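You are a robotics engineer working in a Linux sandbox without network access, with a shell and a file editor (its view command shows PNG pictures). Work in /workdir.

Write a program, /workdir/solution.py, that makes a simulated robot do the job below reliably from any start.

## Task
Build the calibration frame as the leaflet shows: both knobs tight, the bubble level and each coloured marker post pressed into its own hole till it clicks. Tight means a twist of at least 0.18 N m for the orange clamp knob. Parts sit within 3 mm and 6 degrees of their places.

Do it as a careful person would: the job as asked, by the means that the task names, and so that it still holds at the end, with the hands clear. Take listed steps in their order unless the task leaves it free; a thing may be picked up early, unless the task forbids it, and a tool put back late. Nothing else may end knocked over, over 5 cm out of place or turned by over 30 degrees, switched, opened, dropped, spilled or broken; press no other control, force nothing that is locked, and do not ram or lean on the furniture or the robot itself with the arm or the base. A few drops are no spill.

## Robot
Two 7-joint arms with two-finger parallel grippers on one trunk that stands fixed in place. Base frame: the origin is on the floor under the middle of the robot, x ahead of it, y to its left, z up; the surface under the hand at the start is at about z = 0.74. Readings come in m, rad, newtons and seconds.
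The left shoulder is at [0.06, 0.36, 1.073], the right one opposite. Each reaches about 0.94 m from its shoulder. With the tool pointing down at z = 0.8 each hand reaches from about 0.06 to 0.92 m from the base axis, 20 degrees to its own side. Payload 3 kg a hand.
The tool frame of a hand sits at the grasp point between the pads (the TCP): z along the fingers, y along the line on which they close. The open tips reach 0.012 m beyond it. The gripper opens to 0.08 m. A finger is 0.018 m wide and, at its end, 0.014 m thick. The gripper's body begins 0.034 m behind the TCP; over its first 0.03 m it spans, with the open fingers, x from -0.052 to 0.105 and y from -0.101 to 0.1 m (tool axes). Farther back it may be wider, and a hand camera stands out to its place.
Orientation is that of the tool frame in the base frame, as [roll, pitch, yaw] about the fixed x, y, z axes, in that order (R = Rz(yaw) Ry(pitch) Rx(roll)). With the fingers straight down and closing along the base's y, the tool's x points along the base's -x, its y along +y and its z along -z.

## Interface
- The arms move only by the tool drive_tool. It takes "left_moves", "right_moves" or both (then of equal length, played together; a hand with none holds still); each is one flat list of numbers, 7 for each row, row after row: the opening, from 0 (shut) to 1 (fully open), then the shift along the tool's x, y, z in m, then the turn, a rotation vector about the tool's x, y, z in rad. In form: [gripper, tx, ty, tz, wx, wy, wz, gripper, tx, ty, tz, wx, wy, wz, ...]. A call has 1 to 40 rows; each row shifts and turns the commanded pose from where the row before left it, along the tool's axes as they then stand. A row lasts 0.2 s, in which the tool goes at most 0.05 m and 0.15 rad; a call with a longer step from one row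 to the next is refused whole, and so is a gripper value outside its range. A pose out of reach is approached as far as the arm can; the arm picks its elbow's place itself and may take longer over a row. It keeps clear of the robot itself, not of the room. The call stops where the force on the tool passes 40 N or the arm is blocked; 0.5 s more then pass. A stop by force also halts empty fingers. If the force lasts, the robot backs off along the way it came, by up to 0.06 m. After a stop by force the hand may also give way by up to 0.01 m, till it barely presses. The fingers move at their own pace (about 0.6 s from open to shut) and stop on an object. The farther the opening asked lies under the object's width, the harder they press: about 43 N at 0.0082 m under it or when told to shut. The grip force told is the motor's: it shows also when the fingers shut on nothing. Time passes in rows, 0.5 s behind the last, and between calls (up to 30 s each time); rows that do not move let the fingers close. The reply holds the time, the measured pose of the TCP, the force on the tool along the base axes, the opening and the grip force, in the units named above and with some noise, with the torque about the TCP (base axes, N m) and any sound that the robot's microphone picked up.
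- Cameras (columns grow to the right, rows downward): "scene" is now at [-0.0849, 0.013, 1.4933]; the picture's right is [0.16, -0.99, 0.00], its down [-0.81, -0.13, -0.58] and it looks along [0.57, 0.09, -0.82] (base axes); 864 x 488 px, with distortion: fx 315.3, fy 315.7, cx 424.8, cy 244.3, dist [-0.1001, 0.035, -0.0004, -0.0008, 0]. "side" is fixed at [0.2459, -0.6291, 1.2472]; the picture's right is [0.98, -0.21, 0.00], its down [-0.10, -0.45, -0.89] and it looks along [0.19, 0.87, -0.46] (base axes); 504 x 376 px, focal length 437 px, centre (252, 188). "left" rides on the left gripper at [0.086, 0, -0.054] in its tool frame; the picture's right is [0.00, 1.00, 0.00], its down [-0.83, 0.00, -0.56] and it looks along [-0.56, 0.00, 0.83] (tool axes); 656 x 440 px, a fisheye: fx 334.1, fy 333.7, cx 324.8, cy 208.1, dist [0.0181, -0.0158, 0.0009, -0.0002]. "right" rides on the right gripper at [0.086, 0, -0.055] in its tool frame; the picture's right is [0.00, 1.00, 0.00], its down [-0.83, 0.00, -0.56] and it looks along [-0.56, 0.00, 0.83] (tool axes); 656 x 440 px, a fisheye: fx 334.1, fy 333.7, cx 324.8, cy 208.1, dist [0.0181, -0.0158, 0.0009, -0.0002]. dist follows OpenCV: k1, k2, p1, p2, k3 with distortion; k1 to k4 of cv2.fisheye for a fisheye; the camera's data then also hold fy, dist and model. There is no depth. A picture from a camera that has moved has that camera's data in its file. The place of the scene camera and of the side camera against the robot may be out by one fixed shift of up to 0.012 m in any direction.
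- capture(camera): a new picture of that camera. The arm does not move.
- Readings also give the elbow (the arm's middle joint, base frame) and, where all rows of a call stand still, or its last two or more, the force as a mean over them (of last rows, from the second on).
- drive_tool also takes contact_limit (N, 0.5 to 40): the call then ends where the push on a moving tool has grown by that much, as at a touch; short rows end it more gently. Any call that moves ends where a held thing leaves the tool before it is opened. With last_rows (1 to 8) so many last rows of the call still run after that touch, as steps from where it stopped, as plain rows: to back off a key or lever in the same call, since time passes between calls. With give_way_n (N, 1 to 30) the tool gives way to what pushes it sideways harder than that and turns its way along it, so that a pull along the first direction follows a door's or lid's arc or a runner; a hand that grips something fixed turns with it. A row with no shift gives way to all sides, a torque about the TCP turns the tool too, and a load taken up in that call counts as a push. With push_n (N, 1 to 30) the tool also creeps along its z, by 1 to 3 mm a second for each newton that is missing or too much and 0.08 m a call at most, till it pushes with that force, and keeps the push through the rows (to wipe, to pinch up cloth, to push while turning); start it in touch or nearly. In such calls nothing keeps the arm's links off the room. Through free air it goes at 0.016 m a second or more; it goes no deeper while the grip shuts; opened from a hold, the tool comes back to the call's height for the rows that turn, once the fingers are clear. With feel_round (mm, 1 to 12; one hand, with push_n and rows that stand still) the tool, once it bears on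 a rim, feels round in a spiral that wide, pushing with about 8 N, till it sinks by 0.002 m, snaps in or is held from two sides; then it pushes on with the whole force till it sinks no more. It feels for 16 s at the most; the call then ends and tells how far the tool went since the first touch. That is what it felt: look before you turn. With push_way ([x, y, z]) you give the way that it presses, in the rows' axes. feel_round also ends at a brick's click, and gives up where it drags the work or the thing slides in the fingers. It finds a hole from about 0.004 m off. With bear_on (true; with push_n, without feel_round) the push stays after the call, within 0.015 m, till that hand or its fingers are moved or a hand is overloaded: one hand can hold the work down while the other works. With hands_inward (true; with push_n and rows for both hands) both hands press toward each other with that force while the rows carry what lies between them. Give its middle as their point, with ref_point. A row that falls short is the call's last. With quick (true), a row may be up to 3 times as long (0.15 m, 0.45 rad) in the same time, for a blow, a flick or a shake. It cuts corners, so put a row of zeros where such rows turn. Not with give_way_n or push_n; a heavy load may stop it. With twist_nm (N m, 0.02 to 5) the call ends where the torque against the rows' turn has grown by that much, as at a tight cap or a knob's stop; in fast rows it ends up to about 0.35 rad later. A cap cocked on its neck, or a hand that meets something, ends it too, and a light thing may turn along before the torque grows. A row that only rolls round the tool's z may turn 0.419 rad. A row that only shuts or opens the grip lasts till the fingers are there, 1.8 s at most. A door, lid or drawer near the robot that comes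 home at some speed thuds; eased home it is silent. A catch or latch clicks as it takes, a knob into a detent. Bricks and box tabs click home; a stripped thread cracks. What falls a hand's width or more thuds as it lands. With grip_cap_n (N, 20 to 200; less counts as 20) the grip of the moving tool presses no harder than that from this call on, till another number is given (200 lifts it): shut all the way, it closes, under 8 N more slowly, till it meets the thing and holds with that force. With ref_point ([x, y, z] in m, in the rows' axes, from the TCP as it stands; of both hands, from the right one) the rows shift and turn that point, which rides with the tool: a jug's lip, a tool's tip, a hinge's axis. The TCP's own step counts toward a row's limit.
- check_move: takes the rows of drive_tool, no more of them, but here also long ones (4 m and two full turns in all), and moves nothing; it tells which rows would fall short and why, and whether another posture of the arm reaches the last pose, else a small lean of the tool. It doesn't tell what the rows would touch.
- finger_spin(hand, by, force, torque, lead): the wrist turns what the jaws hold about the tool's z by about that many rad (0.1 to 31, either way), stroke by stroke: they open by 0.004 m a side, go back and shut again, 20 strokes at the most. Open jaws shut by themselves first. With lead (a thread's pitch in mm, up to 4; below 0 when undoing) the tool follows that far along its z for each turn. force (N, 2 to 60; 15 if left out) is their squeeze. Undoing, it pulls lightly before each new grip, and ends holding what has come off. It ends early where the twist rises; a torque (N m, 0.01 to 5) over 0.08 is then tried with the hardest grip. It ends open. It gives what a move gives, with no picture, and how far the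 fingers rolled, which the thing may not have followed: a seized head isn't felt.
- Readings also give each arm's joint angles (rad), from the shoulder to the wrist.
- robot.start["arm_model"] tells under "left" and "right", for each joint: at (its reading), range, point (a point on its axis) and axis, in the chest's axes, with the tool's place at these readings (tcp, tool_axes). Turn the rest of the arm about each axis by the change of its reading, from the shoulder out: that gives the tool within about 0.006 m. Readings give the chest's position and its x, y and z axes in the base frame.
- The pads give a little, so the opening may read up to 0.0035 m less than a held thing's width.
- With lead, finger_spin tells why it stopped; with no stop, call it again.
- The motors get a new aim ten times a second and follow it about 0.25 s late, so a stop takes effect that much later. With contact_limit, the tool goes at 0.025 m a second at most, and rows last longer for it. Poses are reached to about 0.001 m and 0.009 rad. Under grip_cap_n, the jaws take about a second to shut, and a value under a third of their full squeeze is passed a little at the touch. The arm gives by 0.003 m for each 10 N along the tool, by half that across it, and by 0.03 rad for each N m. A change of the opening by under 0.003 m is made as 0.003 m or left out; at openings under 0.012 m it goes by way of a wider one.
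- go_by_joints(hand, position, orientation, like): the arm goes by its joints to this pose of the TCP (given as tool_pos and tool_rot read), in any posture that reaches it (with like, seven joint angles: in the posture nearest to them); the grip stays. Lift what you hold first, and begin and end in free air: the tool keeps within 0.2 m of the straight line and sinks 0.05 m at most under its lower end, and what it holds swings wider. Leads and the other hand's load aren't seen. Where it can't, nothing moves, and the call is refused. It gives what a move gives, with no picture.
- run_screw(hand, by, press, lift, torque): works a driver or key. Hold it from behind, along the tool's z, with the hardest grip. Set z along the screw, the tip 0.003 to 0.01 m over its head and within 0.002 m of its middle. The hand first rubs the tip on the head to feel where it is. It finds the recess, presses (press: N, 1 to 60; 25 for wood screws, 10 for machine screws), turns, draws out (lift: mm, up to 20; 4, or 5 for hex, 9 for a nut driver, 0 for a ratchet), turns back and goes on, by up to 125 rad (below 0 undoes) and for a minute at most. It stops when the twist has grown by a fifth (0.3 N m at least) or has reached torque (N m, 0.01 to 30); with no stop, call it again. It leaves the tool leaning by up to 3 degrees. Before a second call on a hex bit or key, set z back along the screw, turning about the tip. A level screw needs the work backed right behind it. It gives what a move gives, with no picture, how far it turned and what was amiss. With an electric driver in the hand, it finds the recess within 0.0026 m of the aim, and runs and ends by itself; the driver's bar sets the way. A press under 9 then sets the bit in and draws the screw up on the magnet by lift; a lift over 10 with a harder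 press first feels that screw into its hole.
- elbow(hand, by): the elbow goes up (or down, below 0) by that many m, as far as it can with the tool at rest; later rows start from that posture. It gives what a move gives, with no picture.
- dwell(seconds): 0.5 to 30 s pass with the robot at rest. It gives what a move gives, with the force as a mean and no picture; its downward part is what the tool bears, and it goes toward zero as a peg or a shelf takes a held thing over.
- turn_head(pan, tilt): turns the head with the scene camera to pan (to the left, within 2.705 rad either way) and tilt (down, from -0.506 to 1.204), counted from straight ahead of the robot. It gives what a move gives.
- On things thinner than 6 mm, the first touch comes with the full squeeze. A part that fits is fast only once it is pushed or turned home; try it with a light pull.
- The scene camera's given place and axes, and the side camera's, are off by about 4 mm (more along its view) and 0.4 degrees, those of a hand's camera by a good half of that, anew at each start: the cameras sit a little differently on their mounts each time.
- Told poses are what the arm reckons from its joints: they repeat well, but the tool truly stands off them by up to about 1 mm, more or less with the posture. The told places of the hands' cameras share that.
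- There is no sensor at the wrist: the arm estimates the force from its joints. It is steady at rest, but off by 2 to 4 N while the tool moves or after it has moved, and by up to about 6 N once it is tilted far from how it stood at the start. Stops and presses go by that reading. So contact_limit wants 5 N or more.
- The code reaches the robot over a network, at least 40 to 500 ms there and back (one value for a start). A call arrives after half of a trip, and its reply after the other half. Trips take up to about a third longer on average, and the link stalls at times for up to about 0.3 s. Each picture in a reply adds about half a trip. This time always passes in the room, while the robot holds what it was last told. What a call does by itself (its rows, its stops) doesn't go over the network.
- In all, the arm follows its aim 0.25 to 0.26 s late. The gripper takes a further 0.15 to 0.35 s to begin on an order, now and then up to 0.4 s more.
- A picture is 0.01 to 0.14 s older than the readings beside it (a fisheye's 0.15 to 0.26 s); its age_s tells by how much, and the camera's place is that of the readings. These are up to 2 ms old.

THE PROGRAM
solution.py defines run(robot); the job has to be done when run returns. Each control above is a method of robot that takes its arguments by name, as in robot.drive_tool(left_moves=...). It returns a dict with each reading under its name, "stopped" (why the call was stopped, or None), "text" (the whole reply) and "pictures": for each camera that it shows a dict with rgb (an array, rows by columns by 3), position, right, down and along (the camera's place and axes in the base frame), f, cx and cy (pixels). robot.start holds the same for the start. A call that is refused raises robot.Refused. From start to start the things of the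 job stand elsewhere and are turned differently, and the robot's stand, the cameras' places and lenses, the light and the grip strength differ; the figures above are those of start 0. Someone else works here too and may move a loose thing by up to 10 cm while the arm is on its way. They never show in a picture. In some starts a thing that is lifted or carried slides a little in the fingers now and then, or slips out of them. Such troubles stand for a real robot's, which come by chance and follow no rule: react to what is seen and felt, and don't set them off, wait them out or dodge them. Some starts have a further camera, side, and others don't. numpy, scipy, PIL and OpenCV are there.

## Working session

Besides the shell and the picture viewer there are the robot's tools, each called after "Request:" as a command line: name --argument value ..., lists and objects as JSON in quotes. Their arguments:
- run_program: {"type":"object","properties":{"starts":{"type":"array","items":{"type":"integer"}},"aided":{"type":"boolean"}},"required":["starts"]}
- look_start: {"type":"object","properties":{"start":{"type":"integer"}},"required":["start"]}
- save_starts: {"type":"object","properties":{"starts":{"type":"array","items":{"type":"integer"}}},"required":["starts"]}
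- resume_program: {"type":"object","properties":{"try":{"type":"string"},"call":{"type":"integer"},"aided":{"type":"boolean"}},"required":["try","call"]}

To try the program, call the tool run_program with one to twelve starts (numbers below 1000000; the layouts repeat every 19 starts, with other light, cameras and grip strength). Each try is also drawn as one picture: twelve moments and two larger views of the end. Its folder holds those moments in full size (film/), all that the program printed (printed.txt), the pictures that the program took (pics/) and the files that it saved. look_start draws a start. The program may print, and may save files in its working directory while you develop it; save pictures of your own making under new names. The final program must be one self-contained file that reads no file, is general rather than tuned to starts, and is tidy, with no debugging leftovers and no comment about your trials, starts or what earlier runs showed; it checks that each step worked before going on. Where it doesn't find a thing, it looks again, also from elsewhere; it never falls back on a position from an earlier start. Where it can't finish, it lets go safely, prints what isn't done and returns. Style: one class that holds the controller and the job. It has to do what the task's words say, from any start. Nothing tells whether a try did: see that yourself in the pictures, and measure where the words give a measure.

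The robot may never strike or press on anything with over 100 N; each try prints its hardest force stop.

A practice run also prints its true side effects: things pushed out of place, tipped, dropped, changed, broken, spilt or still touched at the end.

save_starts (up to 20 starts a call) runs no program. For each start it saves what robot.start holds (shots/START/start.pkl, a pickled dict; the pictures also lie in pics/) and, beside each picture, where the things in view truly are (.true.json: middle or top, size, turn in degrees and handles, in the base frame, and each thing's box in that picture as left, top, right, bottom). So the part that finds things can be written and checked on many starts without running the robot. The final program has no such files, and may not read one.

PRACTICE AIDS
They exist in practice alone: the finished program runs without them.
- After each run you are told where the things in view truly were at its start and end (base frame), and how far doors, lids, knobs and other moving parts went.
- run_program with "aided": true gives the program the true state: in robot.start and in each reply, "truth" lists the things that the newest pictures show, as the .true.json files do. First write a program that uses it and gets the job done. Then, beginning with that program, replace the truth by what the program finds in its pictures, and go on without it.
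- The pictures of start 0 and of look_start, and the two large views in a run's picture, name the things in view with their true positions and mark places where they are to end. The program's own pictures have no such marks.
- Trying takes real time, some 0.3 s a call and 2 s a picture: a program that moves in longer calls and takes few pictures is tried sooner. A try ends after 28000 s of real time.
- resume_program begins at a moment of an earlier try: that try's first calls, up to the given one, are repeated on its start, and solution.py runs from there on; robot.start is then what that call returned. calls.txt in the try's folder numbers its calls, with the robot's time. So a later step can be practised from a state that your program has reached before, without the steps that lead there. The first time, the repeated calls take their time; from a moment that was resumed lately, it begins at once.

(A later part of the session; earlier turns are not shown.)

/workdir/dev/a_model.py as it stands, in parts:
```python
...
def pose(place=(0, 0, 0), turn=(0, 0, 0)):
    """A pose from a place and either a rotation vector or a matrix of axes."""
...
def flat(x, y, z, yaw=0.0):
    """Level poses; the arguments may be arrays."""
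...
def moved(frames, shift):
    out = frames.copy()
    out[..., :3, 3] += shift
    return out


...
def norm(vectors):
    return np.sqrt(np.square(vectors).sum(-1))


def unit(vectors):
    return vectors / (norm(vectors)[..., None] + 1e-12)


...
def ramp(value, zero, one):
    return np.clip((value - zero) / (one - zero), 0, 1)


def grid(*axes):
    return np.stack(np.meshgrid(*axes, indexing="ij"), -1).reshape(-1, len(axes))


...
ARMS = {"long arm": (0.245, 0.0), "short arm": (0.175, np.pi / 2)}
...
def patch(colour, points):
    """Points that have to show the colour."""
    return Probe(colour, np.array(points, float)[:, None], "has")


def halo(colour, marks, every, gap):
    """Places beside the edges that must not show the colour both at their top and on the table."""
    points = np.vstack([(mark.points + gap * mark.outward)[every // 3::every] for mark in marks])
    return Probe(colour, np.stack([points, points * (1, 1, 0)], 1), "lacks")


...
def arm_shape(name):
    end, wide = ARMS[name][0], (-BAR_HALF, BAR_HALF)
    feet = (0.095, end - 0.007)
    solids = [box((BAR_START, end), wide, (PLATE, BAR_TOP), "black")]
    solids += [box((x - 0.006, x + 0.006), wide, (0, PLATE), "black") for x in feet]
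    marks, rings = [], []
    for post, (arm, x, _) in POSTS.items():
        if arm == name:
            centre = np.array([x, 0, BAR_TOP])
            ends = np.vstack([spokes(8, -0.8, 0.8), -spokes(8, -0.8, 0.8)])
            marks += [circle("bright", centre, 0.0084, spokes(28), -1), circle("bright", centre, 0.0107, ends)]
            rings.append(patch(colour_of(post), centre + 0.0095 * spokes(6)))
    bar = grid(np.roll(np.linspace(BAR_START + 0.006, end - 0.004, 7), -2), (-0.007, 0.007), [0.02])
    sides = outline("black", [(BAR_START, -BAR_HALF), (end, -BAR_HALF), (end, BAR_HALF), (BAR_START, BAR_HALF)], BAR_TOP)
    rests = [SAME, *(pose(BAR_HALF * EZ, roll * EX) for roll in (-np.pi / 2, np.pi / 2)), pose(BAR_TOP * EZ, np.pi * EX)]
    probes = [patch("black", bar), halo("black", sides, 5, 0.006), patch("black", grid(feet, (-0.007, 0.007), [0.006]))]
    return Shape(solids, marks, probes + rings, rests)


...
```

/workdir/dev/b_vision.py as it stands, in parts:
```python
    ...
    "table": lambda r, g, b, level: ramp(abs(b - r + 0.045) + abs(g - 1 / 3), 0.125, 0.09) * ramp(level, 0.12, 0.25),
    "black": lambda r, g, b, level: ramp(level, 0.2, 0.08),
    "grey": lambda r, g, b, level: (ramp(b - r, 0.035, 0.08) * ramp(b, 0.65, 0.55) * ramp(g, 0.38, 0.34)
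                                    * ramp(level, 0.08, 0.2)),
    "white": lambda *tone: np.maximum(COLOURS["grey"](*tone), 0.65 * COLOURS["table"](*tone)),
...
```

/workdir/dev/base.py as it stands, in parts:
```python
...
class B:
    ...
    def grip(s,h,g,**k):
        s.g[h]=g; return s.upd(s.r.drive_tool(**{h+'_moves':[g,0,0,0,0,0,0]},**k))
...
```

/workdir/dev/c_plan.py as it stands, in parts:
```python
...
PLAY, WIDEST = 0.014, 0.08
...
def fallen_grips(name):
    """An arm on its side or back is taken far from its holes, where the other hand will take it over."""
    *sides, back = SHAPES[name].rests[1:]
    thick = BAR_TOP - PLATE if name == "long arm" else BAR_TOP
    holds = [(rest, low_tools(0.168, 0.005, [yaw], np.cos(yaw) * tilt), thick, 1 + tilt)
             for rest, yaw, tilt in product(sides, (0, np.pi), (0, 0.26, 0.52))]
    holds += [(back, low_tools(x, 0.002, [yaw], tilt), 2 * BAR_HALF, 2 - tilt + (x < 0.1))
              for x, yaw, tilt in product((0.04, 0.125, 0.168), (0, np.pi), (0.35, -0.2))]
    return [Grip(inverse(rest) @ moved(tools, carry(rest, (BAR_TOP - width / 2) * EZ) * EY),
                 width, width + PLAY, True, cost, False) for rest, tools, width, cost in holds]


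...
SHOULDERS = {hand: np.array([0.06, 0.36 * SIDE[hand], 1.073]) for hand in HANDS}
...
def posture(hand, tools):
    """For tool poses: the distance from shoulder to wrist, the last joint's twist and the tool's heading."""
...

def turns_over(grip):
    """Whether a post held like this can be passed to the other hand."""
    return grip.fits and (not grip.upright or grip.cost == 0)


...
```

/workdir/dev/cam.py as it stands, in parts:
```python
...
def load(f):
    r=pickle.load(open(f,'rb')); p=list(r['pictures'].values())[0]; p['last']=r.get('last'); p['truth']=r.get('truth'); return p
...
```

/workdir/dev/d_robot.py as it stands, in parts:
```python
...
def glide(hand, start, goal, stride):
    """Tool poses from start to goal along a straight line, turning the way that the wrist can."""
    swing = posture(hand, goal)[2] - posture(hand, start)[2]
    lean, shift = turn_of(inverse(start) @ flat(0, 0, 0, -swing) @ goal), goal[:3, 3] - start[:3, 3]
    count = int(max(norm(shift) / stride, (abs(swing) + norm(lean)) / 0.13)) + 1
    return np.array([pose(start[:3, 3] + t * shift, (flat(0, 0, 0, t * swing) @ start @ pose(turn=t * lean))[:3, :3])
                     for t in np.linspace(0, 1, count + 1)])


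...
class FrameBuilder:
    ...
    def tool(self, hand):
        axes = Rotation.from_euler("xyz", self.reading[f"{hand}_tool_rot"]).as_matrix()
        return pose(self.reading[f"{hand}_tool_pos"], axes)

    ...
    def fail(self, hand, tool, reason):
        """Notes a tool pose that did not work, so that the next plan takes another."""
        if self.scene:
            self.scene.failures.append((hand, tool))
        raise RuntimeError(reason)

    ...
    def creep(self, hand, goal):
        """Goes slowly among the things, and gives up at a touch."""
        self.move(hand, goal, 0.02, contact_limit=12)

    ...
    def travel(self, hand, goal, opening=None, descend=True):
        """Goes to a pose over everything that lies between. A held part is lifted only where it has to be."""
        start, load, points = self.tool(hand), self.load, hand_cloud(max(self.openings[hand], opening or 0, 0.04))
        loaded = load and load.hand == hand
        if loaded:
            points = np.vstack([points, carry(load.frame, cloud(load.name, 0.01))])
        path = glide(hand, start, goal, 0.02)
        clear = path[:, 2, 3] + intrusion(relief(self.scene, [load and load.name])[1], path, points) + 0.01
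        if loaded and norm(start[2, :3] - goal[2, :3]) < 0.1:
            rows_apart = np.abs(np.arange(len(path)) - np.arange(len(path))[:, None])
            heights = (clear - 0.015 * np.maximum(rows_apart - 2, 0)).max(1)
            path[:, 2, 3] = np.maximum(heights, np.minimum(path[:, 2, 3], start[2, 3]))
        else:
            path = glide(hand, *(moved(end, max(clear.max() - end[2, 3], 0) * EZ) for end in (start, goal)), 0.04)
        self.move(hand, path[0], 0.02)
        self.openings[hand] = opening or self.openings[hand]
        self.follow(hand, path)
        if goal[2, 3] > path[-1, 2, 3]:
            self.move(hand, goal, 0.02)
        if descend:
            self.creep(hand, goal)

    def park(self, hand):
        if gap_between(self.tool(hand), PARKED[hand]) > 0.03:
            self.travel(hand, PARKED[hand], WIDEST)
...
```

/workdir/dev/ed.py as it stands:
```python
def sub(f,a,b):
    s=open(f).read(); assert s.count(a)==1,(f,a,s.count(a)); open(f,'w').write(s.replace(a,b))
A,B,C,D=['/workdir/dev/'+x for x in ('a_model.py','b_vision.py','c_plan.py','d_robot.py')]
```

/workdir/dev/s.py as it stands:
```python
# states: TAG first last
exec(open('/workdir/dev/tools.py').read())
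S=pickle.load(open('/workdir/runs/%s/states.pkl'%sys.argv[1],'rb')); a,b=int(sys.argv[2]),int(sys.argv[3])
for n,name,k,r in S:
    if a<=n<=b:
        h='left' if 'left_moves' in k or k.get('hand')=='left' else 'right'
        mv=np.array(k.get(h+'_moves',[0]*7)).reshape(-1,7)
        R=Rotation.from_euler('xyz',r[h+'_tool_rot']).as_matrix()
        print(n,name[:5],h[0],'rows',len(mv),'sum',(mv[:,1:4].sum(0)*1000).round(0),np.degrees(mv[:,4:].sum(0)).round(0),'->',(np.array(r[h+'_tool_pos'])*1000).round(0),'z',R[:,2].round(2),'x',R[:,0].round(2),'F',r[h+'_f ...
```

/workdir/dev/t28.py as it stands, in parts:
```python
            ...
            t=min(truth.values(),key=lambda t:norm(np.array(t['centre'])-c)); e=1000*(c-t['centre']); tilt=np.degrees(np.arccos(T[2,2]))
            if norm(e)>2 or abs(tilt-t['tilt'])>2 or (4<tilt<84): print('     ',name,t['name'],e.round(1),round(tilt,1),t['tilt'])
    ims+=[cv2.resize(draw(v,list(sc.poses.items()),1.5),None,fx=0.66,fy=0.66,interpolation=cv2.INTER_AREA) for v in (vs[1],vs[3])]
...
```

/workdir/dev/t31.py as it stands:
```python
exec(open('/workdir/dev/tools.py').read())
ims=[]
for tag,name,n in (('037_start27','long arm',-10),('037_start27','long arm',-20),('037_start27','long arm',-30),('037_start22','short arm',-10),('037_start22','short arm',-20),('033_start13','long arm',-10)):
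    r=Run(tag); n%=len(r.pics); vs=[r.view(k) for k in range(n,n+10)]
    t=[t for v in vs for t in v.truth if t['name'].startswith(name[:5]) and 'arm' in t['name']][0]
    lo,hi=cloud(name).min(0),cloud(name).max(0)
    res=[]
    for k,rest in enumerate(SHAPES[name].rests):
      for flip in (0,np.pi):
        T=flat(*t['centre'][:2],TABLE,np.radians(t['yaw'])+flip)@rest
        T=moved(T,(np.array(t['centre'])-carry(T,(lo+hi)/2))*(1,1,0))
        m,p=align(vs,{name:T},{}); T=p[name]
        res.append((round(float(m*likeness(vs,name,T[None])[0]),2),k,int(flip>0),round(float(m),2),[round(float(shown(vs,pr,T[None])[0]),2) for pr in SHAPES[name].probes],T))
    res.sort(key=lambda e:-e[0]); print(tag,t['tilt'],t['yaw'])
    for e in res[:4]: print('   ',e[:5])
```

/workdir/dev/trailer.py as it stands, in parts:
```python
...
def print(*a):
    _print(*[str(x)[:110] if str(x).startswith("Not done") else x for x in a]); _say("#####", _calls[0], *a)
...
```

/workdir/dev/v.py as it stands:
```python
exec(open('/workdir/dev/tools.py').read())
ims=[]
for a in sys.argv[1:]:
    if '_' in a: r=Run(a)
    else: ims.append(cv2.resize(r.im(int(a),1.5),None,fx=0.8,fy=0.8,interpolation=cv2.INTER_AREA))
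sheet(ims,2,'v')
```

```bash
cd /workdir; cut -c1-170 runs/038_start27/log.txt | grep -v "fit p" | head -60; echo; cut -c1-170 runs/040_start22/log.txt | head -50; echo; cut -c1-170 runs/039_start21/log.txt | head -14
```

```text
2 160s survey()
39 226s take(corner,plan(0.0 left left w0.037))
47   lower(left,0.7675,0.0050,[-0.0001, 0.0001, 1.0]) -> -0.0008  z=26.7 F=[1.9, -1.3, 1.7] o=50.2 g=0.1
49  close_on(left,<[531.1, 225.2, 767.5] y60 t0>,.) -> None  z=26.1 F=[-4.5, 2.4, 12.8] o=37.8 g=29.5
50 274s put_down(<[530.0, 210.0, 740.0] y-75 t0>,plan(0.0 left left w0.037))
57  lower(left,0.7675) -> -0.0004  z=27.1 F=[0.1, -0.4, -7.5] o=37.8 g=29.0
61 288s set_aside(short arm)
61 288s  take(short arm,plan(2.5 left left w0.026))
67    lower(left,0.7683,0.0050,[-0.0001, 0.0001, 1.0]) -> -0.0008  z=27.5 F=[1.4, 0.2, -0.2] o=39.9 g=0.0
69   close_on(left,<[477.8, 293.8, 768.3] y-147 t0>,.) -> None  z=27.4 F=[1.9, -1.1, -1.0] o=25.6 g=29.3
70 305s  put_down(<[480.0, 540.0, 740.0] y-90 t0>,plan(2.5 left left w0.026))
77   lower(left,0.7675) -> 0.0005  z=28.0 F=[0.4, 0.1, -1.0] o=25.6 g=28.9
81 322s take(long arm,plan(5.1 right left w0.026))
92   lower(right,0.7564,0.0050,[-0.0, 0.0001, 1.0]) -> 0.0003  z=16.7 F=[0.1, 0.5, 0.3] o=40.1 g=0.0
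94  close_on(right,<[538.3, 295.3, 756.4] y5 t20>,.) -> None  z=16.4 F=[0.2, -0.4, -0.6] o=25.6 g=29.0
95 348s  hand_over()
      held p15 long arm 0.16 [0.1, -0.1, -0.9] [-0.4, 0.5, 1.0]
107   measure_load(.,.) -> None 
##### 109 Setback: the long arm is not held as it should be.
109 377s free_hands()
113 386s  set_aside(long arm)
113 386s   take(long arm,plan(3.4 right left w0.026))
113 386s    hand_over()
      held p17 long arm 0.18 [-0.3, 0.2, -0.7] [-0.3, 0.5, 0.9]
125     measure_load(.,.) -> None 
127 409s  lay_anywhere()
135   lower(right,0.7530,0.0050) -> 0.0037  z=16.7 F=[0.7, -0.2, 0.6] o=25.6 g=29.3
137 443s survey()
173 515s take(corner,plan(0.0 left left w0.037))
181   lower(left,0.7675,0.0050,[-0.0009, 0.0005, 1.0]) -> -0.0000  z=27.5 F=[1.6, 0.0, 0.6] o=50.7 g=0.0
183  close_on(left,<[530.3, 210.2, 767.5] y60 t0>,.) -> None  z=27.5 F=[0.7, 1.7, 1.4] o=37.8 g=28.5
184 564s put_down(<[455.0, 285.0, 740.0] y-60 t0>,plan(0.0 left left w0.037))
192  lower(left,0.7675) -> 0.0010  z=28.5 F=[-0.5, -0.8, -1.6] o=37.8 g=28.8
196 580s set_aside(red post)
196 580s  take(red post,plan(1.4 left right w0.008))
205    lower(left,0.8110,0.0050,[-0.001, 0.0006, 1.0]) -> -0.0008  z=70.2 F=[-0.3, -0.3, 1.1] o=32.9 g=0.2
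207   close_on(left,<[546.4, -182.0, 811.0] y60 t0>,.) -> None  z=70.4 F=[-0.1, -0.9, -0.1] o=7.2 g=28.8
208 599s   hand_over()
      held p32 red post 0.55 [0.2, 0.4, 1.6] [0.0, -1.0, 0.0]
220    measure_load(.,.) -> 0.0025 
232 642s  put_down(<[460.0, -100.0, 747.0] y90 t88>,plan(1.4 left right w0.008))
239   lower(right,0.7532) -> 0.0024  z=15.6 F=[0.6, -1.0, 1.3] o=13.7 g=29.5
243 658s take(long arm,plan(2.1 right left w0.026))
251   lower(right,0.7561,0.0050,[0.0, 0.0001, 1.0]) -> -0.0011  z=15.0 F=[0.3, -0.4, 1.0] o=39.7 g=0.1
253  close_on(right,<[541.5, -280.4, 756.1] y-0 t20>,.) -> None  z=14.7 F=[0.2, 0.0, 1.3] o=25.8 g=29.3
254 676s  hand_over()
      held p36 long arm 0.19 [-2.2, -0.3, 1.8] [-0.0, 0.6, 0.1]
266   measure_load(.,.) -> 0.0022 
279 725s fit_held(long arm)
      held p38 long arm 0.30 [1.1, -0.0, -0.6] [-0.0, -0.6, -0.0]
282  measure_load(.) -> 0.0013 
286  lower(left,0.7666) -> 0.0249  z=51.5 F=[-0.1, -0.1, -0.5] o=25.8 g=28.8
   ! 287 ['the left tool went since the first touch: [-0.0019, 0.0053, -0.0009]']
288  lower(left,0.7666) -> 0.0238  z=50.4 F=[1.0, -2.6, 1.0] o=25.6 g=29.5
   ! 289 ['the left tool went since the first touch: [0.0043, -0.0032, -0.0011]']
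290  lower(left,0.7666) -> 0.0229  z=49.5 F=[0.4, -0.2, 1.0] o=25.6 g=28.6
   ! 291 ['the left tool went since the first touch: [0.0038, 0.0029, 0.0]']
292  lower(left,0.7666) -> 0.0229  z=49.5 F=[0.7, -1.5, -0.3] o=25.6 g=28.6
   ! 293 ['the left tool went since the first touch: [0.0025, 0.0047, 0.0006]']
##### 293 Setback: the long arm does not go down onto its seat.

2 371s survey()
39 434s set_aside(short arm)
39 434s  take(short arm,plan(9.2 left right w0.026))
      fit p10 short  0.60 [1.6, -1.8, 0.0] [-0.0, -0.0, 0.0]
48    lower(left,0.7554,0.0050,[-0.0, -0.0, 1.0]) -> -0.0005  z=14.9 F=[-0.2, 0.1, 0.6] o=40.5 g=0.1
50   close_on(left,<[830.1, 252.1, 755.4] y146 t11>,.) -> None  z=15.8 F=[0.5, 1.9, 0.6] o=25.7 g=24.1
51 480s   hand_over()
      held p11 short arm 0.59 [1.6, 1.1, 0.6] [0.1, -2.5, 0.0]
63    measure_load(.,.) -> 0.0084 
##### 68 Setback: the right hand falls short of its aim.
68 506s free_hands()
74 518s  set_aside(short arm)
74 518s   take(short arm,plan(6.4 left right w0.026))
74 518s    hand_over()
      held p13 short arm 0.55 [-0.1, 0.2, 0.4] [-0.0, 0.1, -0.0]
85     measure_load(.,.) -> 0.0004 
90 542s  lay_anywhere()
   ! 97 ['stopped in row 4 (left hand): the held thing left the tool']
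##### 97 Setback: the short arm slipped out of the fingers.
97 558s free_hands()
100 562s survey()
137 622s set_aside(short arm)
137 622s  take(short arm,plan(8.3 left right w0.026))
      fit p25 short  0.55 [1.1, -2.5, 0.0] [-0.0, -0.0, -0.0]
      fit p25 short  0.55 [4.2, -2.5, 0.0] [-0.0, -0.0, 2.7]
      fit p25 short  0.61 [4.8, -1.8, 0.0] [0.0, -0.0, 2.2]
      fit p25 short  0.48 [6.4, -7.6, 0.0] [-0.0, -0.0, -0.7]
144    lower(left,0.7562,0.0050,[0.0, 0.0, 1.0]) -> -0.0008  z=15.4 F=[-1.5, -0.7, 2.6] o=40.0 g=0.1
146   close_on(left,<[611.0, 370.4, 756.2] y135 t20>,.) -> None  z=15.7 F=[-0.6, -0.1, -0.2] o=25.7 g=23.9
147 664s   hand_over()
      held p26 short arm 0.26 [0.4, -1.0, 2.1] [-0.1, -1.9, 0.1]
159    measure_load(.,.) -> 0.0043 
170 705s  put_down(<[580.0, -200.0, 740.0] y-90 t0>,plan(8.3 left right w0.026))
178   lower(right,0.7675) -> 0.0034  z=30.9 F=[0.7, 1.5, -0.8] o=25.7 g=23.9
      fit p28 short  0.37 [0.2, 3.8, 0.0] [-0.0, 0.0, -0.2]
      fit p28 short  0.77 [0.3, -1.3, -0.3] [0.0, -0.0, 1.3]
      fit p28 short  0.25 [3.6, 2.7, -0.0] [0.0, 0.0, 0.1]
      fit p28 short  0.29 [-5.1, 5.3, -0.0] [0.0, -0.0, -1.1]
182 727s set_aside(short arm)
182 727s  take(short arm,plan(5.5 right right w0.026))
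      fit p29 short  0.54 [-0.5, -0.8, -0.1] [-0.1, -0.0, -0.0]
      fit p29 short  0.54 [-0.1, 2.3, -0.2] [-0.1, -0.0, 1.0]
      fit p29 short  0.19 [1.7, -2.5, 0.0] [0.0, 0.0, -3.4]
      fit p29 short  0.26 [-3.2, 0.8, 0.0] [0.0, 0.0, -5.9]
190    lower(right,0.7673,0.0050,[-0.0, 0.0, 1.0]) -> -0.0006  z=26.7 F=[1.7, -1.6, 1.5] o=39.6 g=0.1
192   close_on(right,<[579.9, -258.2, 767.3] y-90 t0>,.) -> None  z=26.7 F=[0.1, 0.5, 1.0] o=25.7 g=24.0
193 746s  put_down(<[580.0, -200.0, 740.0] y-90 t0>,plan(5.5 right right w0.026))
200   lower(right,0.7675) -> -0.0001  z=27.4 F=[2.2, -0.7, 1.0] o=25.7 g=24.0
      fit p30 short  0.56 [-0.6, 1.0, -0.3] [0.1, -0.0, 0.1]
      fit p30 short  0.56 [-0.7, 0.5, -0.3] [0.1, -0.0, 3.7]

2 460s survey()
39 525s set_aside(second knob)
39 525s  drag(second knob)
      fit p10 second 0.85 [-0.8, 0.6, 0.0] [-0.0, -0.0, 0.0]
46   lower(right,0.7622,0.0050) -> 0.0030  z=25.2 F=[0.3, -0.6, 0.4] o=0.0 g=15.7
      fit p11 second 0.87 [0.1, 0.5, -0.0] [-0.0, 0.0, 0.0]
52 577s take(second knob,plan(0.1 right right w0.0274))
      fit p12 second 0.87 [0.4, -0.1, -0.0] [0.0, -0.0, -0.0]
60   lower(right,0.7547,0.0050,[0.0, 0.0, 1.0]) -> -0.0003  z=14.4 F=[0.0, -1.2, -0.8] o=41.8 g=0.0
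62  close_on(right,<[533.3, -0.4, 754.7] y-15 t0>,.) -> None  z=14.6 F=[-0.4, -1.9, -1.0] o=27.0 g=29.2
63 594s fit_held(second knob)
      held p13 second knob 0.94 [-0.4, -0.7, -0.2] [0.1, 1.2, -0.0]
69  measure_load(.) -> 0.0016 
      fit p13 corner+long a+short  0.78 [-0.2, 0.1, -0.1] [0.0, -0.0, -0.0]
```

```bash
cd /workdir; python dev/v.py 038_start27 15 16 36 37 38 35; python dev/s.py 040_start22 60 70 | cut -c1-260
```

```text
60 dwell r rows 1 sum [0 0 0] [0. 0. 0.] -> [ 660. -104.  926.] z [-0.    1.   -0.09] x [-0.    0.09  1.  ] F [2.0, -2.4, 0.6] o 0.04  
62 dwell r rows 1 sum [0 0 0] [0. 0. 0.] -> [ 660. -104.  926.] z [-0.    1.   -0.09] x [-0.    0.09  1.  ] F [2.0, -2.4, 0.6] o 0.04  
64 drive r rows 40 sum [-19.  57. -80.] [237.  18. 125.] -> [666. -62. 906.] z [-0.71  0.7   0.07] x [0.16 0.07 0.99] F [0.3, -3.1, 0.0] o 0.04  
65 drive r rows 34 sum [  -7.   31. -119.] [193.  24. 113.] -> [666. -62. 906.] z [-0.71  0.7   0.07] x [0.16 0.07 0.99] F [0.7, -3.3, 0.2] o 0.04  
66 drive r rows 34 sum [  -7.   32. -119.] [193.  24. 113.] -> [666. -62. 906.] z [-0.71  0.7   0.07] x [0.16 0.07 0.99] F [0.8, -3.3, 0.3] o 0.04  
67 drive r rows 1 sum [0. 0. 0.] [0. 0. 0.] -> [666. -62. 906.] z [-0.71  0.7   0.07] x [0.16 0.07 0.99] F [0.7, -3.3, 0.2] o 0.04  
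68 drive r rows 7 sum [   0.   -0. -120.] [ 0. -0. -0.] -> [667. -63. 906.] z [-0.71  0.7   0.07] x [0.16 0.07 0.99] F [0.5, -2.4, -0.1] o 0.04  
69 drive l rows 5 sum [ 14.  -2. -38.] [0. 0. 0.] -> [770. 156. 885.] z [-0.34 -0.09 -0.94] x [-0.93 -0.09  0.34] F [-2.0, -0.7, -0.1] o 0.0257  
70 drive r rows 1 sum [0. 0. 0.] [0. 0. 0.] -> [667. -63. 906.] z [-0.71  0.7   0.07] x [0.16 0.07 0.99] F [1.1, -1.9, -0.2] o 0.0539  
```

View /workdir/pics/v.png

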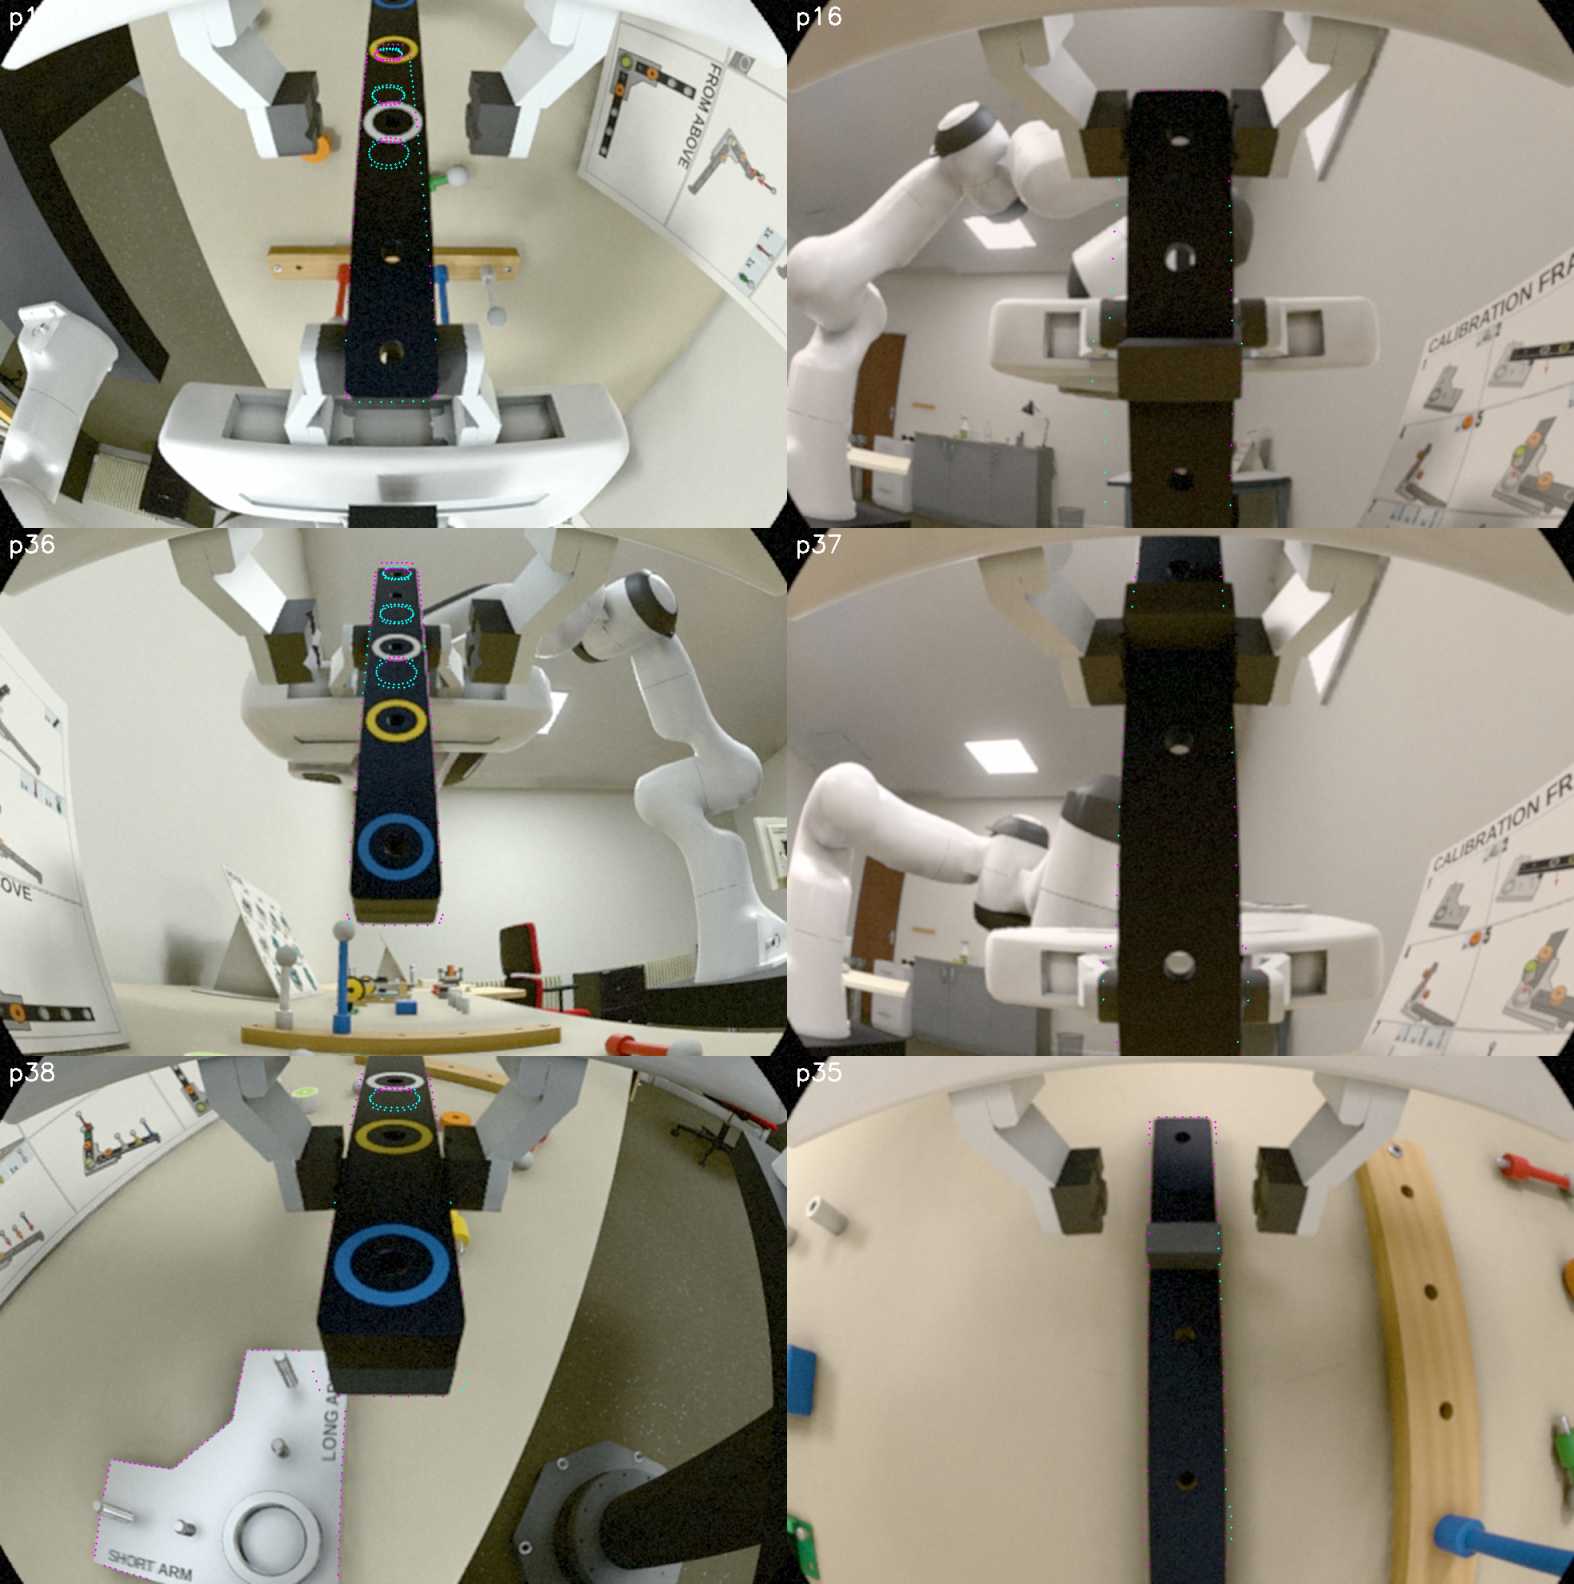

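```bash
cd /workdir; cat dev/s.py; python - <<'E'
import pickle,numpy as np
np.set_printoptions(precision=3,suppress=True,linewidth=200)
st=pickle.load(open('/workdir/runs/040_start22/states.pkl','rb'))
for n,name,k,r in st:
    if 57<=n<=66:
        h='left' if 'left_moves' in k else 'right'
        print(n,name,h,len(k.get(h+'_moves',[]))//7,np.array(k.get(h+'_moves',[0]*7)).reshape(-1,7)[0],r['right_tool_pos'],r['right_tool_rot'],r['right_joint angles'],r['left_tool_pos'],r['left_tool_rot'],r['time'],r['stopped'])
print([ (j['range']) for j in pickle.load(open('/workdir/shots/0/start.pkl','rb'))['arm_model']['right']['joints']])
E
```

```text
# states: TAG first last
exec(open('/workdir/dev/tools.py').read())
S=pickle.load(open('/workdir/runs/%s/states.pkl'%sys.argv[1],'rb')); a,b=int(sys.argv[2]),int(sys.argv[3])
for n,name,k,r in S:
    if a<=n<=b:
        h='left' if 'left_moves' in k or k.get('hand')=='left' else 'right'
        mv=np.array(k.get(h+'_moves',[0]*7)).reshape(-1,7)
        R=Rotation.from_euler('xyz',r[h+'_tool_rot']).as_matrix()
        print(n,name[:5],h[0],'rows',len(mv),'sum',(mv[:,1:4].sum(0)*1000).round(0),np.degrees(mv[:,4:].sum(0)).round(0),'->',(np.array(r[h+'_tool_pos'])*1000).round(0),'z',R[:,2].round(2),'x',R[:,0].round(2),'F',r[h+'_ft_force'],'o',r[h+'_opening'],(r['stopped'] or '')[:70],r[h+'_joint angles'] if len(sys.argv)>4 else '')
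57 drive_tool right 4 [ 0.5    0.    -0.     0.017  0.001  0.     0.001] [0.6594, -0.1049, 0.9268] [3.113, -1.47, 1.594] [-0.311, 0.7, 0.483, 1.873, 1.389, 1.199, 0.651] [0.7715, 0.1553, 0.8451] [-3.088, -0.349, -3.042] 495.1 None
58 drive_tool right 1 [ 0.5   -0.     0.001  0.     0.006  0.001  0.002] [0.6605, -0.1048, 0.927] [-3.079, -1.468, 1.512] [-0.307, 0.705, 0.48, 1.862, 1.377, 1.206, 0.668] [0.7717, 0.1553, 0.845] [-3.088, -0.349, -3.042] 496.0 None
59 drive_tool right 1 [ 0.5   -0.    -0.     0.    -0.004  0.003 -0.006] [0.6601, -0.1039, 0.9256] [3.126, -1.479, 1.59] [-0.309, 0.712, 0.483, 1.861, 1.381, 1.21, 0.653] [0.7716, 0.1553, 0.8451] [-3.088, -0.349, -3.042] 496.8 None
60 dwell right 0 [0 0 0 0 0 0 0] [0.6601, -0.1039, 0.9256] [3.133, -1.478, 1.583] [-0.309, 0.712, 0.482, 1.861, 1.381, 1.21, 0.654] [0.7716, 0.1553, 0.8451] [-3.088, -0.349, -3.042] 498.0 None
62 dwell right 0 [0 0 0 0 0 0 0] [0.6601, -0.1039, 0.9256] [3.133, -1.478, 1.583] [-0.309, 0.712, 0.482, 1.861, 1.381, 1.21, 0.654] [0.7716, 0.1553, 0.845] [-3.088, -0.349, -3.042] 499.4 None
64 drive_tool right 40 [ 0.5   -0.002  0.001  0.006  0.117  0.019  0.017] [0.6657, -0.0616, 0.9062] [-1.176, -1.398, 0.402] [0.003, 1.527, 0.485, 0.51, 0.878, 2.089, 1.302] [0.7716, 0.1553, 0.8451] [-3.088, -0.349, -3.042] 503.0 None
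65 drive_tool right 34 [ 0.5   -0.002  0.005  0.003  0.116  0.01   0.019] [0.666, -0.0617, 0.9063] [-1.173, -1.398, 0.396] [0.002, 1.525, 0.485, 0.511, 0.878, 2.089, 1.302] [0.7716, 0.1553, 0.845] [-3.088, -0.349, -3.042] 503.9 None
66 drive_tool right 34 [ 0.5   -0.002  0.005  0.003  0.116  0.01   0.019] [0.6661, -0.0617, 0.9064] [-1.173, -1.4, 0.397] [0.002, 1.525, 0.485, 0.511, 0.878, 2.089, 1.302] [0.7716, 0.1553, 0.845] [-3.088, -0.349, -3.042] 504.8 NoneTraceback (most recent call last):
  File "<stdin>", line 8, in <module>
KeyError: 'joints'
```

```bash
cd /workdir; python dev/s.py 040_start22 50 56 j | cut -c1-260; python dev/s.py 040_start22 74 81 j | cut -c1-260; python - <<'E'
import pickle
m=pickle.load(open('/workdir/shots/0/start.pkl','rb'))['arm_model']['left']
print(m)
st=pickle.load(open('/workdir/runs/040_start22/states.pkl','rb'))
for n,name,k,r in st:
    if n in (53,54): print(r['text'][-500:])
E
```

```text
50 drive l rows 1 sum [0. 0. 0.] [0. 0. 0.] -> [830. 252. 756.] z [ 0.17 -0.1  -0.98] x [-0.82  0.54 -0.2 ] F [0.5, 1.9, 0.6] o 0.0257  [0.197, 1.089, -0.091, 1.237, 0.258, 0.648, -0.618]
51 drive l rows 4 sum [ -3.   0. -15.] [0. 0. 0.] -> [830. 252. 771.] z [ 0.17 -0.1  -0.98] x [-0.82  0.54 -0.2 ] F [1.0, 0.6, -2.7] o 0.0257  [0.215, 1.058, -0.115, 1.257, 0.286, 0.663, -0.63]
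52 drive l rows 4 sum [-12.   0. -59.] [-0. -0. -0.] -> [829. 252. 830.] z [ 0.17 -0.1  -0.98] x [-0.82  0.54 -0.2 ] F [0.5, 0.1, -1.5] o 0.0257  [0.22, 0.937, -0.126, 1.314, 0.269, 0.728, -0.616]
53 drive l rows 28 sum [ 164. -156.  131.] [ 68.  91. -91.] -> [773. 157. 845.] z [-0.33 -0.08 -0.94] x [-0.94 -0.08  0.33] F [-0.9, 1.2, 0.2] o 0.0257  [0.283, 1.311, -0.171, 0.497, 0.314, 1.651, 0.283]
54 drive l rows 18 sum [137. -54. 138.] [ 62.  60. -53.] -> [771. 155. 846.] z [-0.33 -0.09 -0.94] x [-0.94 -0.09  0.34] F [-0.8, 2.7, -0.7] o 0.0257  [0.281, 1.314, -0.164, 0.489, 0.318, 1.663, 0.3]
55 drive r rows 24 sum [-158.  469.  179.] [-55.  85.  61.] -> [ 661. -174.  936.] z [-0.01  1.   -0.1 ] x [-0.   0.1  1. ] F [-0.8, -3.3, 1.8] o 0.04  [-0.396, 0.67, 0.433, 1.878, 1.304, 1.316, 0.675]
56 drive r rows 1 sum [-2. -1.  0.] [-0. -0.  0.] -> [ 660. -174.  934.] z [ 0.01  0.99 -0.1 ] x [-0.    0.1   0.99] F [1.6, -3.3, 3.1] o 0.04  [-0.398, 0.667, 0.435, 1.89, 1.316, 1.306, 0.667]
74 elbow r rows 1 sum [0 0 0] [0. 0. 0.] -> [ 301. -549. 1100.] z [-0.01 -0.   -1.  ] x [-1.  0.  0.] F [1.4, -1.9, -1.1] o 0.0801  [-0.346, -0.84, -0.267, 2.697, -0.211, 1.276, -0.464]
75 drive l rows 18 sum [102. -51. 163.] [ 63.  60. -51.] -> [770. 154. 885.] z [-0.34 -0.09 -0.94] x [-0.93 -0.1   0.35] F [-1.4, 0.5, -0.2] o 0.0257  [0.241, 1.257, -0.033, 0.49, 0.202, 1.712, 0.34]
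76 drive l rows 18 sum [102. -50. 162.] [ 62.  60. -50.] -> [765. 150. 885.] z [-0.36 -0.12 -0.92] x [-0.92 -0.14  0.37] F [0.3, 0.9, 0.7] o 0.0257  [0.232, 1.3, -0.019, 0.415, 0.222, 1.759, 0.391]
77 drive r rows 24 sum [-164.  467.  179.] [-56.  85.  59.] -> [ 660. -175.  930.] z [-0.    1.   -0.08] x [-0.    0.08  1.  ] F [0.5, -1.8, 0.5] o 0.04  [-0.208, 0.648, 0.209, 1.873, 1.412, 1.429, 0.641]
78 drive r rows 1 sum [ 0.  0. -0.] [-0.  0. -0.] -> [ 660. -175.  930.] z [-0.    1.   -0.07] x [-0.    0.07  1.  ] F [1.6, -2.6, 0.1] o 0.04  [-0.211, 0.651, 0.211, 1.873, 1.415, 1.435, 0.639]
79 drive r rows 4 sum [ 0.  0. 70.] [-0. -0. -0.] -> [ 660. -105.  925.] z [ 0.    1.   -0.08] x [-0.01  0.08  1.  ] F [1.7, -4.1, 2.3] o 0.04  [-0.131, 0.672, 0.267, 1.861, 1.496, 1.325, 0.623]
80 drive r rows 1 sum [ 0. -0. -0.] [ 0. -0.  0.] -> [ 659. -106.  925.] z [-0.    1.   -0.08] x [-0.01  0.08  1.  ] F [1.4, -3.1, 1.2] o 0.04  [-0.133, 0.672, 0.267, 1.859, 1.489, 1.33, 0.625]
81 drive r rows 1 sum [-0.  0.  0.] [-0. -0.  0.] -> [ 660. -105.  925.] z [ 0.    1.   -0.08] x [-0.    0.08  1.  ] F [-0.6, -2.3, 1.7] o 0.04  [-0.131, 0.672, 0.267, 1.861, 1.494, 1.323, 0.634]
{'at': [0.12968, 0.00942, 0.09058, 2.2609, -0.00087, 0.87109, 0.22078], 'range': [[-2.86234, 2.86234], [-1.72788, 1.72788], [-2.86234, 2.86234], [0.10472, 3.03687], [-2.86234, 2.86234], [-0.57596, 3.12414], [-3.64774, 2.07694]], 'point': [[0.06, 0.36, 0.0], [0.06, 0.36, 0.0], [0.063, 0.3596, 0.316], [0.1435, 0.3416, 0.3152], [0.482, 0.2657, 0.1311], [0.482, 0.2657, 0.1311], [0.5679, 0.2464, 0.0241]], 'axis': [[0.0, 0.0, -1.0], [0.1293, 0.9916, 0.0], [-0.0094, 0.0012, -1.0], [0.2184, 0.9759, -0.0009], [-0.7465, 0.1677, 0.6439], [0.219, 0.9757, -0.0002], [0.0, 0.0002, 1.0]], 'slides': [False, False, False, False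, False, False, False], 'tcp': [0.5679, 0.2463, -0.0759], 'tool_axes': [[-1.0, 0.0001, 0.0], [0.0001, 1.0, -0.0002], [0.0, -0.0002, -1.0]]}
ht_tool_pos: [0.3003, -0.5504, 1.0999]
right_tool_rot: [-3.14, 0.002, -3.14]
right_ft_force: [1.3, 0.4, 1.4]
right_ft_torque: [-0.01, 0.19, -0.14]
right_opening: 0.0499
right_finger_force: 0.1
right_joint angles: [-0.534, -0.817, -0.115, 2.704, -0.089, 1.25, -0.586]
right_elbow: [-0.0949, -0.279, 1.349]
left joints allow a turn about the tool's z of: [4.014, -1.745]
chest position: [0.0001, 0.0, 1.0731]
chest axes: [[1.0, 0.0, 0.0], [0.0, 1.0, 0.0], [0.0, 0.0, 1.0]]
head pan, tilt: [0.185, 0.78]
_pos: [0.3003, -0.5504, 1.0999]
right_tool_rot: [-3.14, 0.002, -3.14]
right_ft_force: [1.3, 0.4, 1.5]
right_ft_torque: [-0.01, 0.19, -0.14]
right_opening: 0.0499
right_finger_force: 0.1
right_joint angles: [-0.534, -0.817, -0.115, 2.704, -0.089, 1.25, -0.586]
right_elbow: [-0.0949, -0.279, 1.349]
left joints allow a turn about the tool's z of: [4.014, -1.745]
chest position: [0.0002, 0.0, 1.0731]
chest axes: [[1.0, 0.0, -0.0001], [0.0, 1.0, 0.0], [0.0001, 0.0, 1.0]]
head pan, tilt: [0.185, 0.78]
```

```bash
cd /workdir; python - <<'E'
exec(open('/workdir/dev/ed.py').read())
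sub(D,'''    """Tool poses from start to goal along a straight line, turning the way that the wrist can."""''','''    """Tool poses from start to goal, as straight as the arm's reach allows, turning the way that the wrist can."""''')
sub(D,'''    count = int(max(norm(shift) / stride, (abs(swing) + norm(lean)) / 0.13)) + 1
    return np.array([pose(start[:3, 3] + t * shift, (flat(0, 0, 0, t * swing) @ start @ pose(turn=t * lean))[:3, :3])
                     for t in np.linspace(0, 1, count + 1)])
''','''    count = int(max(norm(shift) / stride, (abs(swing) + norm(lean)) / 0.12)) + 1
    path = np.array([pose(start[:3, 3] + t * shift, (flat(0, 0, 0, t * swing) @ start @ pose(turn=t * lean))[:3, :3])
                     for t in np.linspace(0, 1, count + 1)])
    stretch, outward = posture(hand, path)[0], unit((path[:, :3, 3] - SHOULDERS[hand]) * (1, 1, 0))
    return moved(path, np.minimum(max(stretch[0], stretch[-1], 0.695) - stretch, 0)[:, None] * outward)
''')
sub(D,'''        if descend:
            self.creep(hand, goal)
''','''        if descend:
            self.creep(hand, goal)
        if norm((self.tool(hand) - goal)[:2, 3]) > 0.02:
            self.fail(hand, goal, f"the {hand} hand got stuck on its way")
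''')
sub(C,"width, width + PLAY, True, cost, False) for rest","width, width + PLAY, False, cost, False) for rest")
sub(C,'''def turns_over(grip):
    """Whether a post held like this can be passed to the other hand."""
    return grip.fits and (not grip.upright or grip.cost == 0)
''','''def turns_over(name, grip):
    """Whether a part held like this can be passed to the other hand."""
    return name in ARMS or grip.fits and (not grip.upright or grip.cost == 0)
''')
sub(C,"turns_over(grip):\n            cost","turns_over(name, grip):\n            cost")
sub(A,'''    probes = [patch("black", bar), halo("black", sides, 5, 0.006), patch("black", grid(feet, (-0.007, 0.007), [0.006]))]
''','''    soles = grid(np.add.outer(feet, (-0.004, 0.004)).ravel(), (-0.0105, 0.0105), [0.002])
    probes = [patch("black", bar), halo("black", sides, 5, 0.006), patch("dark", soles)]
''')
sub(B,'''    "black": lambda r, g, b, level: ramp(level, 0.2, 0.08),
''','''    "black": lambda r, g, b, level: ramp(level, 0.2, 0.08),
    "dark": lambda r, g, b, level: ramp(level, 0.42, 0.24),
''')
E
python dev/t31.py
```

```text
037_start27 180 5.0
    (0.61, 3, 0, 1.0, [0.98, 0.89, 0.88, 0.0, 0.03, 0.0])
    (0.54, 3, 1, 0.99, [0.98, 0.89, 0.7, 0.0, 0.02, 0.0])
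    (0.38, 2, 0, 0.77, [0.93, 0.85, 0.91, 0.0, 0.18, 0.0])
    (0.32, 1, 0, 0.68, [0.83, 0.83, 0.98, 0.0, 0.2, 0.0])
037_start27 180 5.0
    (0.65, 3, 0, 1.0, [0.98, 0.9, 0.97, 0.0, 0.0, 0.0])
    (0.49, 3, 1, 0.95, [0.97, 0.89, 0.63, 0.0, 0.01, 0.0])
    (0.39, 2, 0, 0.74, [0.94, 0.9, 0.97, 0.0, 0.12, 0.0])
    (0.32, 1, 1, 0.64, [0.93, 0.9, 0.83, 0.0, 0.13, 0.0])
037_start27 180 5.0
    (0.64, 3, 0, 1.0, [0.98, 0.9, 0.92, 0.0, 0.03, 0.0])
    (0.49, 3, 1, 0.93, [0.98, 0.87, 0.67, 0.0, 0.02, 0.0])
    (0.39, 2, 0, 0.76, [0.95, 0.88, 0.95, 0.0, 0.12, 0.0])
    (0.34, 1, 1, 0.69, [0.94, 0.89, 0.85, 0.0, 0.12, 0.0])
037_start22 180 -34.0
    (0.68, 3, 0, 1.0, [0.98, 0.99, 0.87, 0.0, 0.0])
    (0.56, 3, 1, 1.0, [0.99, 0.99, 0.58, 0.0, 0.0])
    (0.42, 2, 0, 0.75, [0.92, 0.99, 0.94, 0.0, 0.0])
    (0.34, 1, 1, 0.71, [0.94, 0.99, 0.68, 0.0, 0.0])
037_start22 180 -34.0
    (0.7, 3, 0, 1.0, [0.98, 0.99, 0.91, 0.0, 0.0])
    (0.56, 3, 1, 1.0, [0.98, 0.99, 0.59, 0.0, 0.01])
    (0.41, 2, 0, 0.75, [0.9, 0.99, 0.94, 0.0, 0.0])
    (0.36, 1, 1, 0.79, [0.91, 0.99, 0.66, 0.0, 0.01])
033_start13 90 178.0
    (0.74, 1, 0, 1.0, [0.96, 0.95, 0.95, 0.66, 0.3, 0.59])
    (0.61, 3, 0, 1.0, [0.89, 0.98, 0.95, 0.31, 0.04, 0.19])
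    (0.47, 2, 0, 0.8, [0.94, 0.99, 0.87, 0.15, 0.17, 0.11])
    (0.47, 3, 1, 0.92, [0.87, 0.97, 0.57, 0.02, 0.02, 0.0])
```

```bash
cd /workdir; sed -i "s/if norm(e)>2 or abs(tilt-t\['tilt'\])>2 or (4<tilt<84): print('     ',name,t\['name'\],e.round(1),round(tilt,1),t\['tilt'\])/dy=np.degrees(wrap(yaw_of(T)-np.radians(t['yaw'])))*(name in ARMS)\n            if norm(e)>4 or abs(tilt-t['tilt'])>2 or (4<tilt<84) or abs(dy)>3: print('     ',name,t['name'],e.round(1),round(tilt,1),t['tilt'],round(dy))/" dev/t28.py; (python dev/t28.py 038_start27 0 0 038_start27 19 0 037_start27 -10 0 > /tmp/o1 &  python dev/t28.py 037_start27 -20 0 037_start22 -10 1 040_start22 15 1 > /tmp/o2 & python dev/t28.py 033_start13 -10 0 037_start24 -10 0  037_start26 140 4 > /tmp/o3; wait); cat /tmp/o1 /tmp/o2 /tmp/o3 | cut -c1-330; nproc
```

```text
038_start27 [] missing [] 45s
    {'leaflet': [0.9], 'other l': [0.86], 'rack': [0.89], 'corner': [0.92, 0.92, 0.41], 'green p': [0.0, 0.91], 'red pos': [0.8], 'yellow ': [0.02, 0.84], 'white p': [0.71], 'blue po': [0.83], 'long ar': [0.62, 0.63], 'short a': [0.81], 'first k': [0.98], 'second ': [0.98], 'level': [0.98]}
038_start27 [] missing [] 34s
    {'leaflet': [0.95], 'other l': [0.87], 'rack': [0.88], 'corner': [0.96, 0.39, 0.23], 'green p': [0.0, 0.88], 'red pos': [0.7], 'yellow ': [0.01, 0.79], 'white p': [0.74], 'blue po': [0.78], 'long ar': [0.71], 'short a': [0.88], 'first k': [0.98], 'second ': [0.97], 'level': [0.98]}
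037_start27 [] missing [] 47s
    {'leaflet': [0.92], 'other l': [0.91], 'rack': [0.88], 'corner': [0.96, 0.43, 0.36], 'green p': [0.0, 0.87], 'red pos': [0.85], 'yellow ': [0.01, 0.84], 'white p': [0.72], 'blue po': [0.86], 'long ar': [0.63, 0.64], 'short a': [0.82], 'first k': [0.98], 'second ': [0.98], 'level': [0.97]}
      long arm long frame arm [63.2  5.1  0.1] 180.0 180 180
037_start27 [] missing [] 51s
    {'leaflet': [0.92], 'other l': [0.86], 'rack': [0.88], 'corner': [0.98, 0.39, 0.41], 'green p': [0.0, 0.86], 'red pos': [0.69], 'yellow ': [0.01, 0.87], 'white p': [0.7], 'blue po': [0.78], 'long ar': [0.65, 0.66], 'short a': [0.83], 'first k': [0.98], 'second ': [0.97], 'level': [0.98]}
037_start22 ['long arm'] missing [] 43s
    {'leaflet': [0.85], 'other l': [0.7], 'rack': [0.81], 'corner': [0.95, 0.32, 0.33, 0.95], 'long ar': [0.75, 0.0, 0.01, 0.75, 0.75], 'first k': [0.0, 0.98], 'green p': [0.0, 0.73], 'red pos': [0.88], 'yellow ': [0.02, 0.81], 'white p': [0.58], 'blue po': [0.85], 'short a': [0.68], 'second ': [0.97], 'level': [0.97]}
      yellow post yellow marker post [4.  1.1 0.3] 87.5 88 0
040_start22 ['long arm'] missing [] 43s
    {'leaflet': [0.82], 'other l': [0.7], 'rack': [0.84], 'corner': [0.9, 0.33, 0.88, 0.9], 'long ar': [0.75, 0.0, 0.75, 0.75, 0.75], 'first k': [0.0, 0.98, 0.0], 'green p': [0.0, 0.89], 'red pos': [0.81], 'yellow ': [0.01, 0.74], 'white p': [0.59], 'blue po': [0.82], 'short a': [0.64, 0.64], 'second ': [0.98], 'level': [0.98]}
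033_start13 [] missing [] 42s
    {'leaflet': [0.9], 'other l': [0.85], 'rack': [0.85], 'corner': [0.83, 0.32, 0.36], 'green p': [0.0, 0.84], 'red pos': [0.81], 'yellow ': [0.01, 0.7], 'white p': [0.62], 'blue po': [0.93], 'long ar': [0.74], 'short a': [0.84], 'first k': [0.99], 'second ': [0.99], 'level': [0.98]}
037_start24 [] missing [] 46s
    {'leaflet': [0.93], 'other l': [0.93], 'rack': [0.89], 'corner': [0.96, 0.96, 0.38], 'green p': [0.0, 0.87], 'red pos': [0.81], 'yellow ': [0.01, 0.84], 'white p': [0.6], 'blue po': [0.83], 'long ar': [0.7], 'short a': [0.8], 'first k': [0.98], 'second ': [0.97], 'level': [0.92]}
037_start26 ['long arm', 'short arm', 'first knob', 'second knob'] missing [] 33s
    {'leaflet': [0.95], 'other l': [0.89], 'rack': [0.89], 'corner': [0.72, 0.18, 0.21, 0.73, 0.68], 'long ar': [0.84, 0.0, 0.0, 0.84, 0.84, 0.84], 'short a': [0.87, 0.0, 0.0, 0.87, 0.87, 0.87], 'first k': [0.98], 'second ': [0.96], 'green p': [0.0, 0.86], 'red pos': [0.87], 'yellow ': [0.01, 0.89], 'white p': [0.67], 'blue po':
2
```

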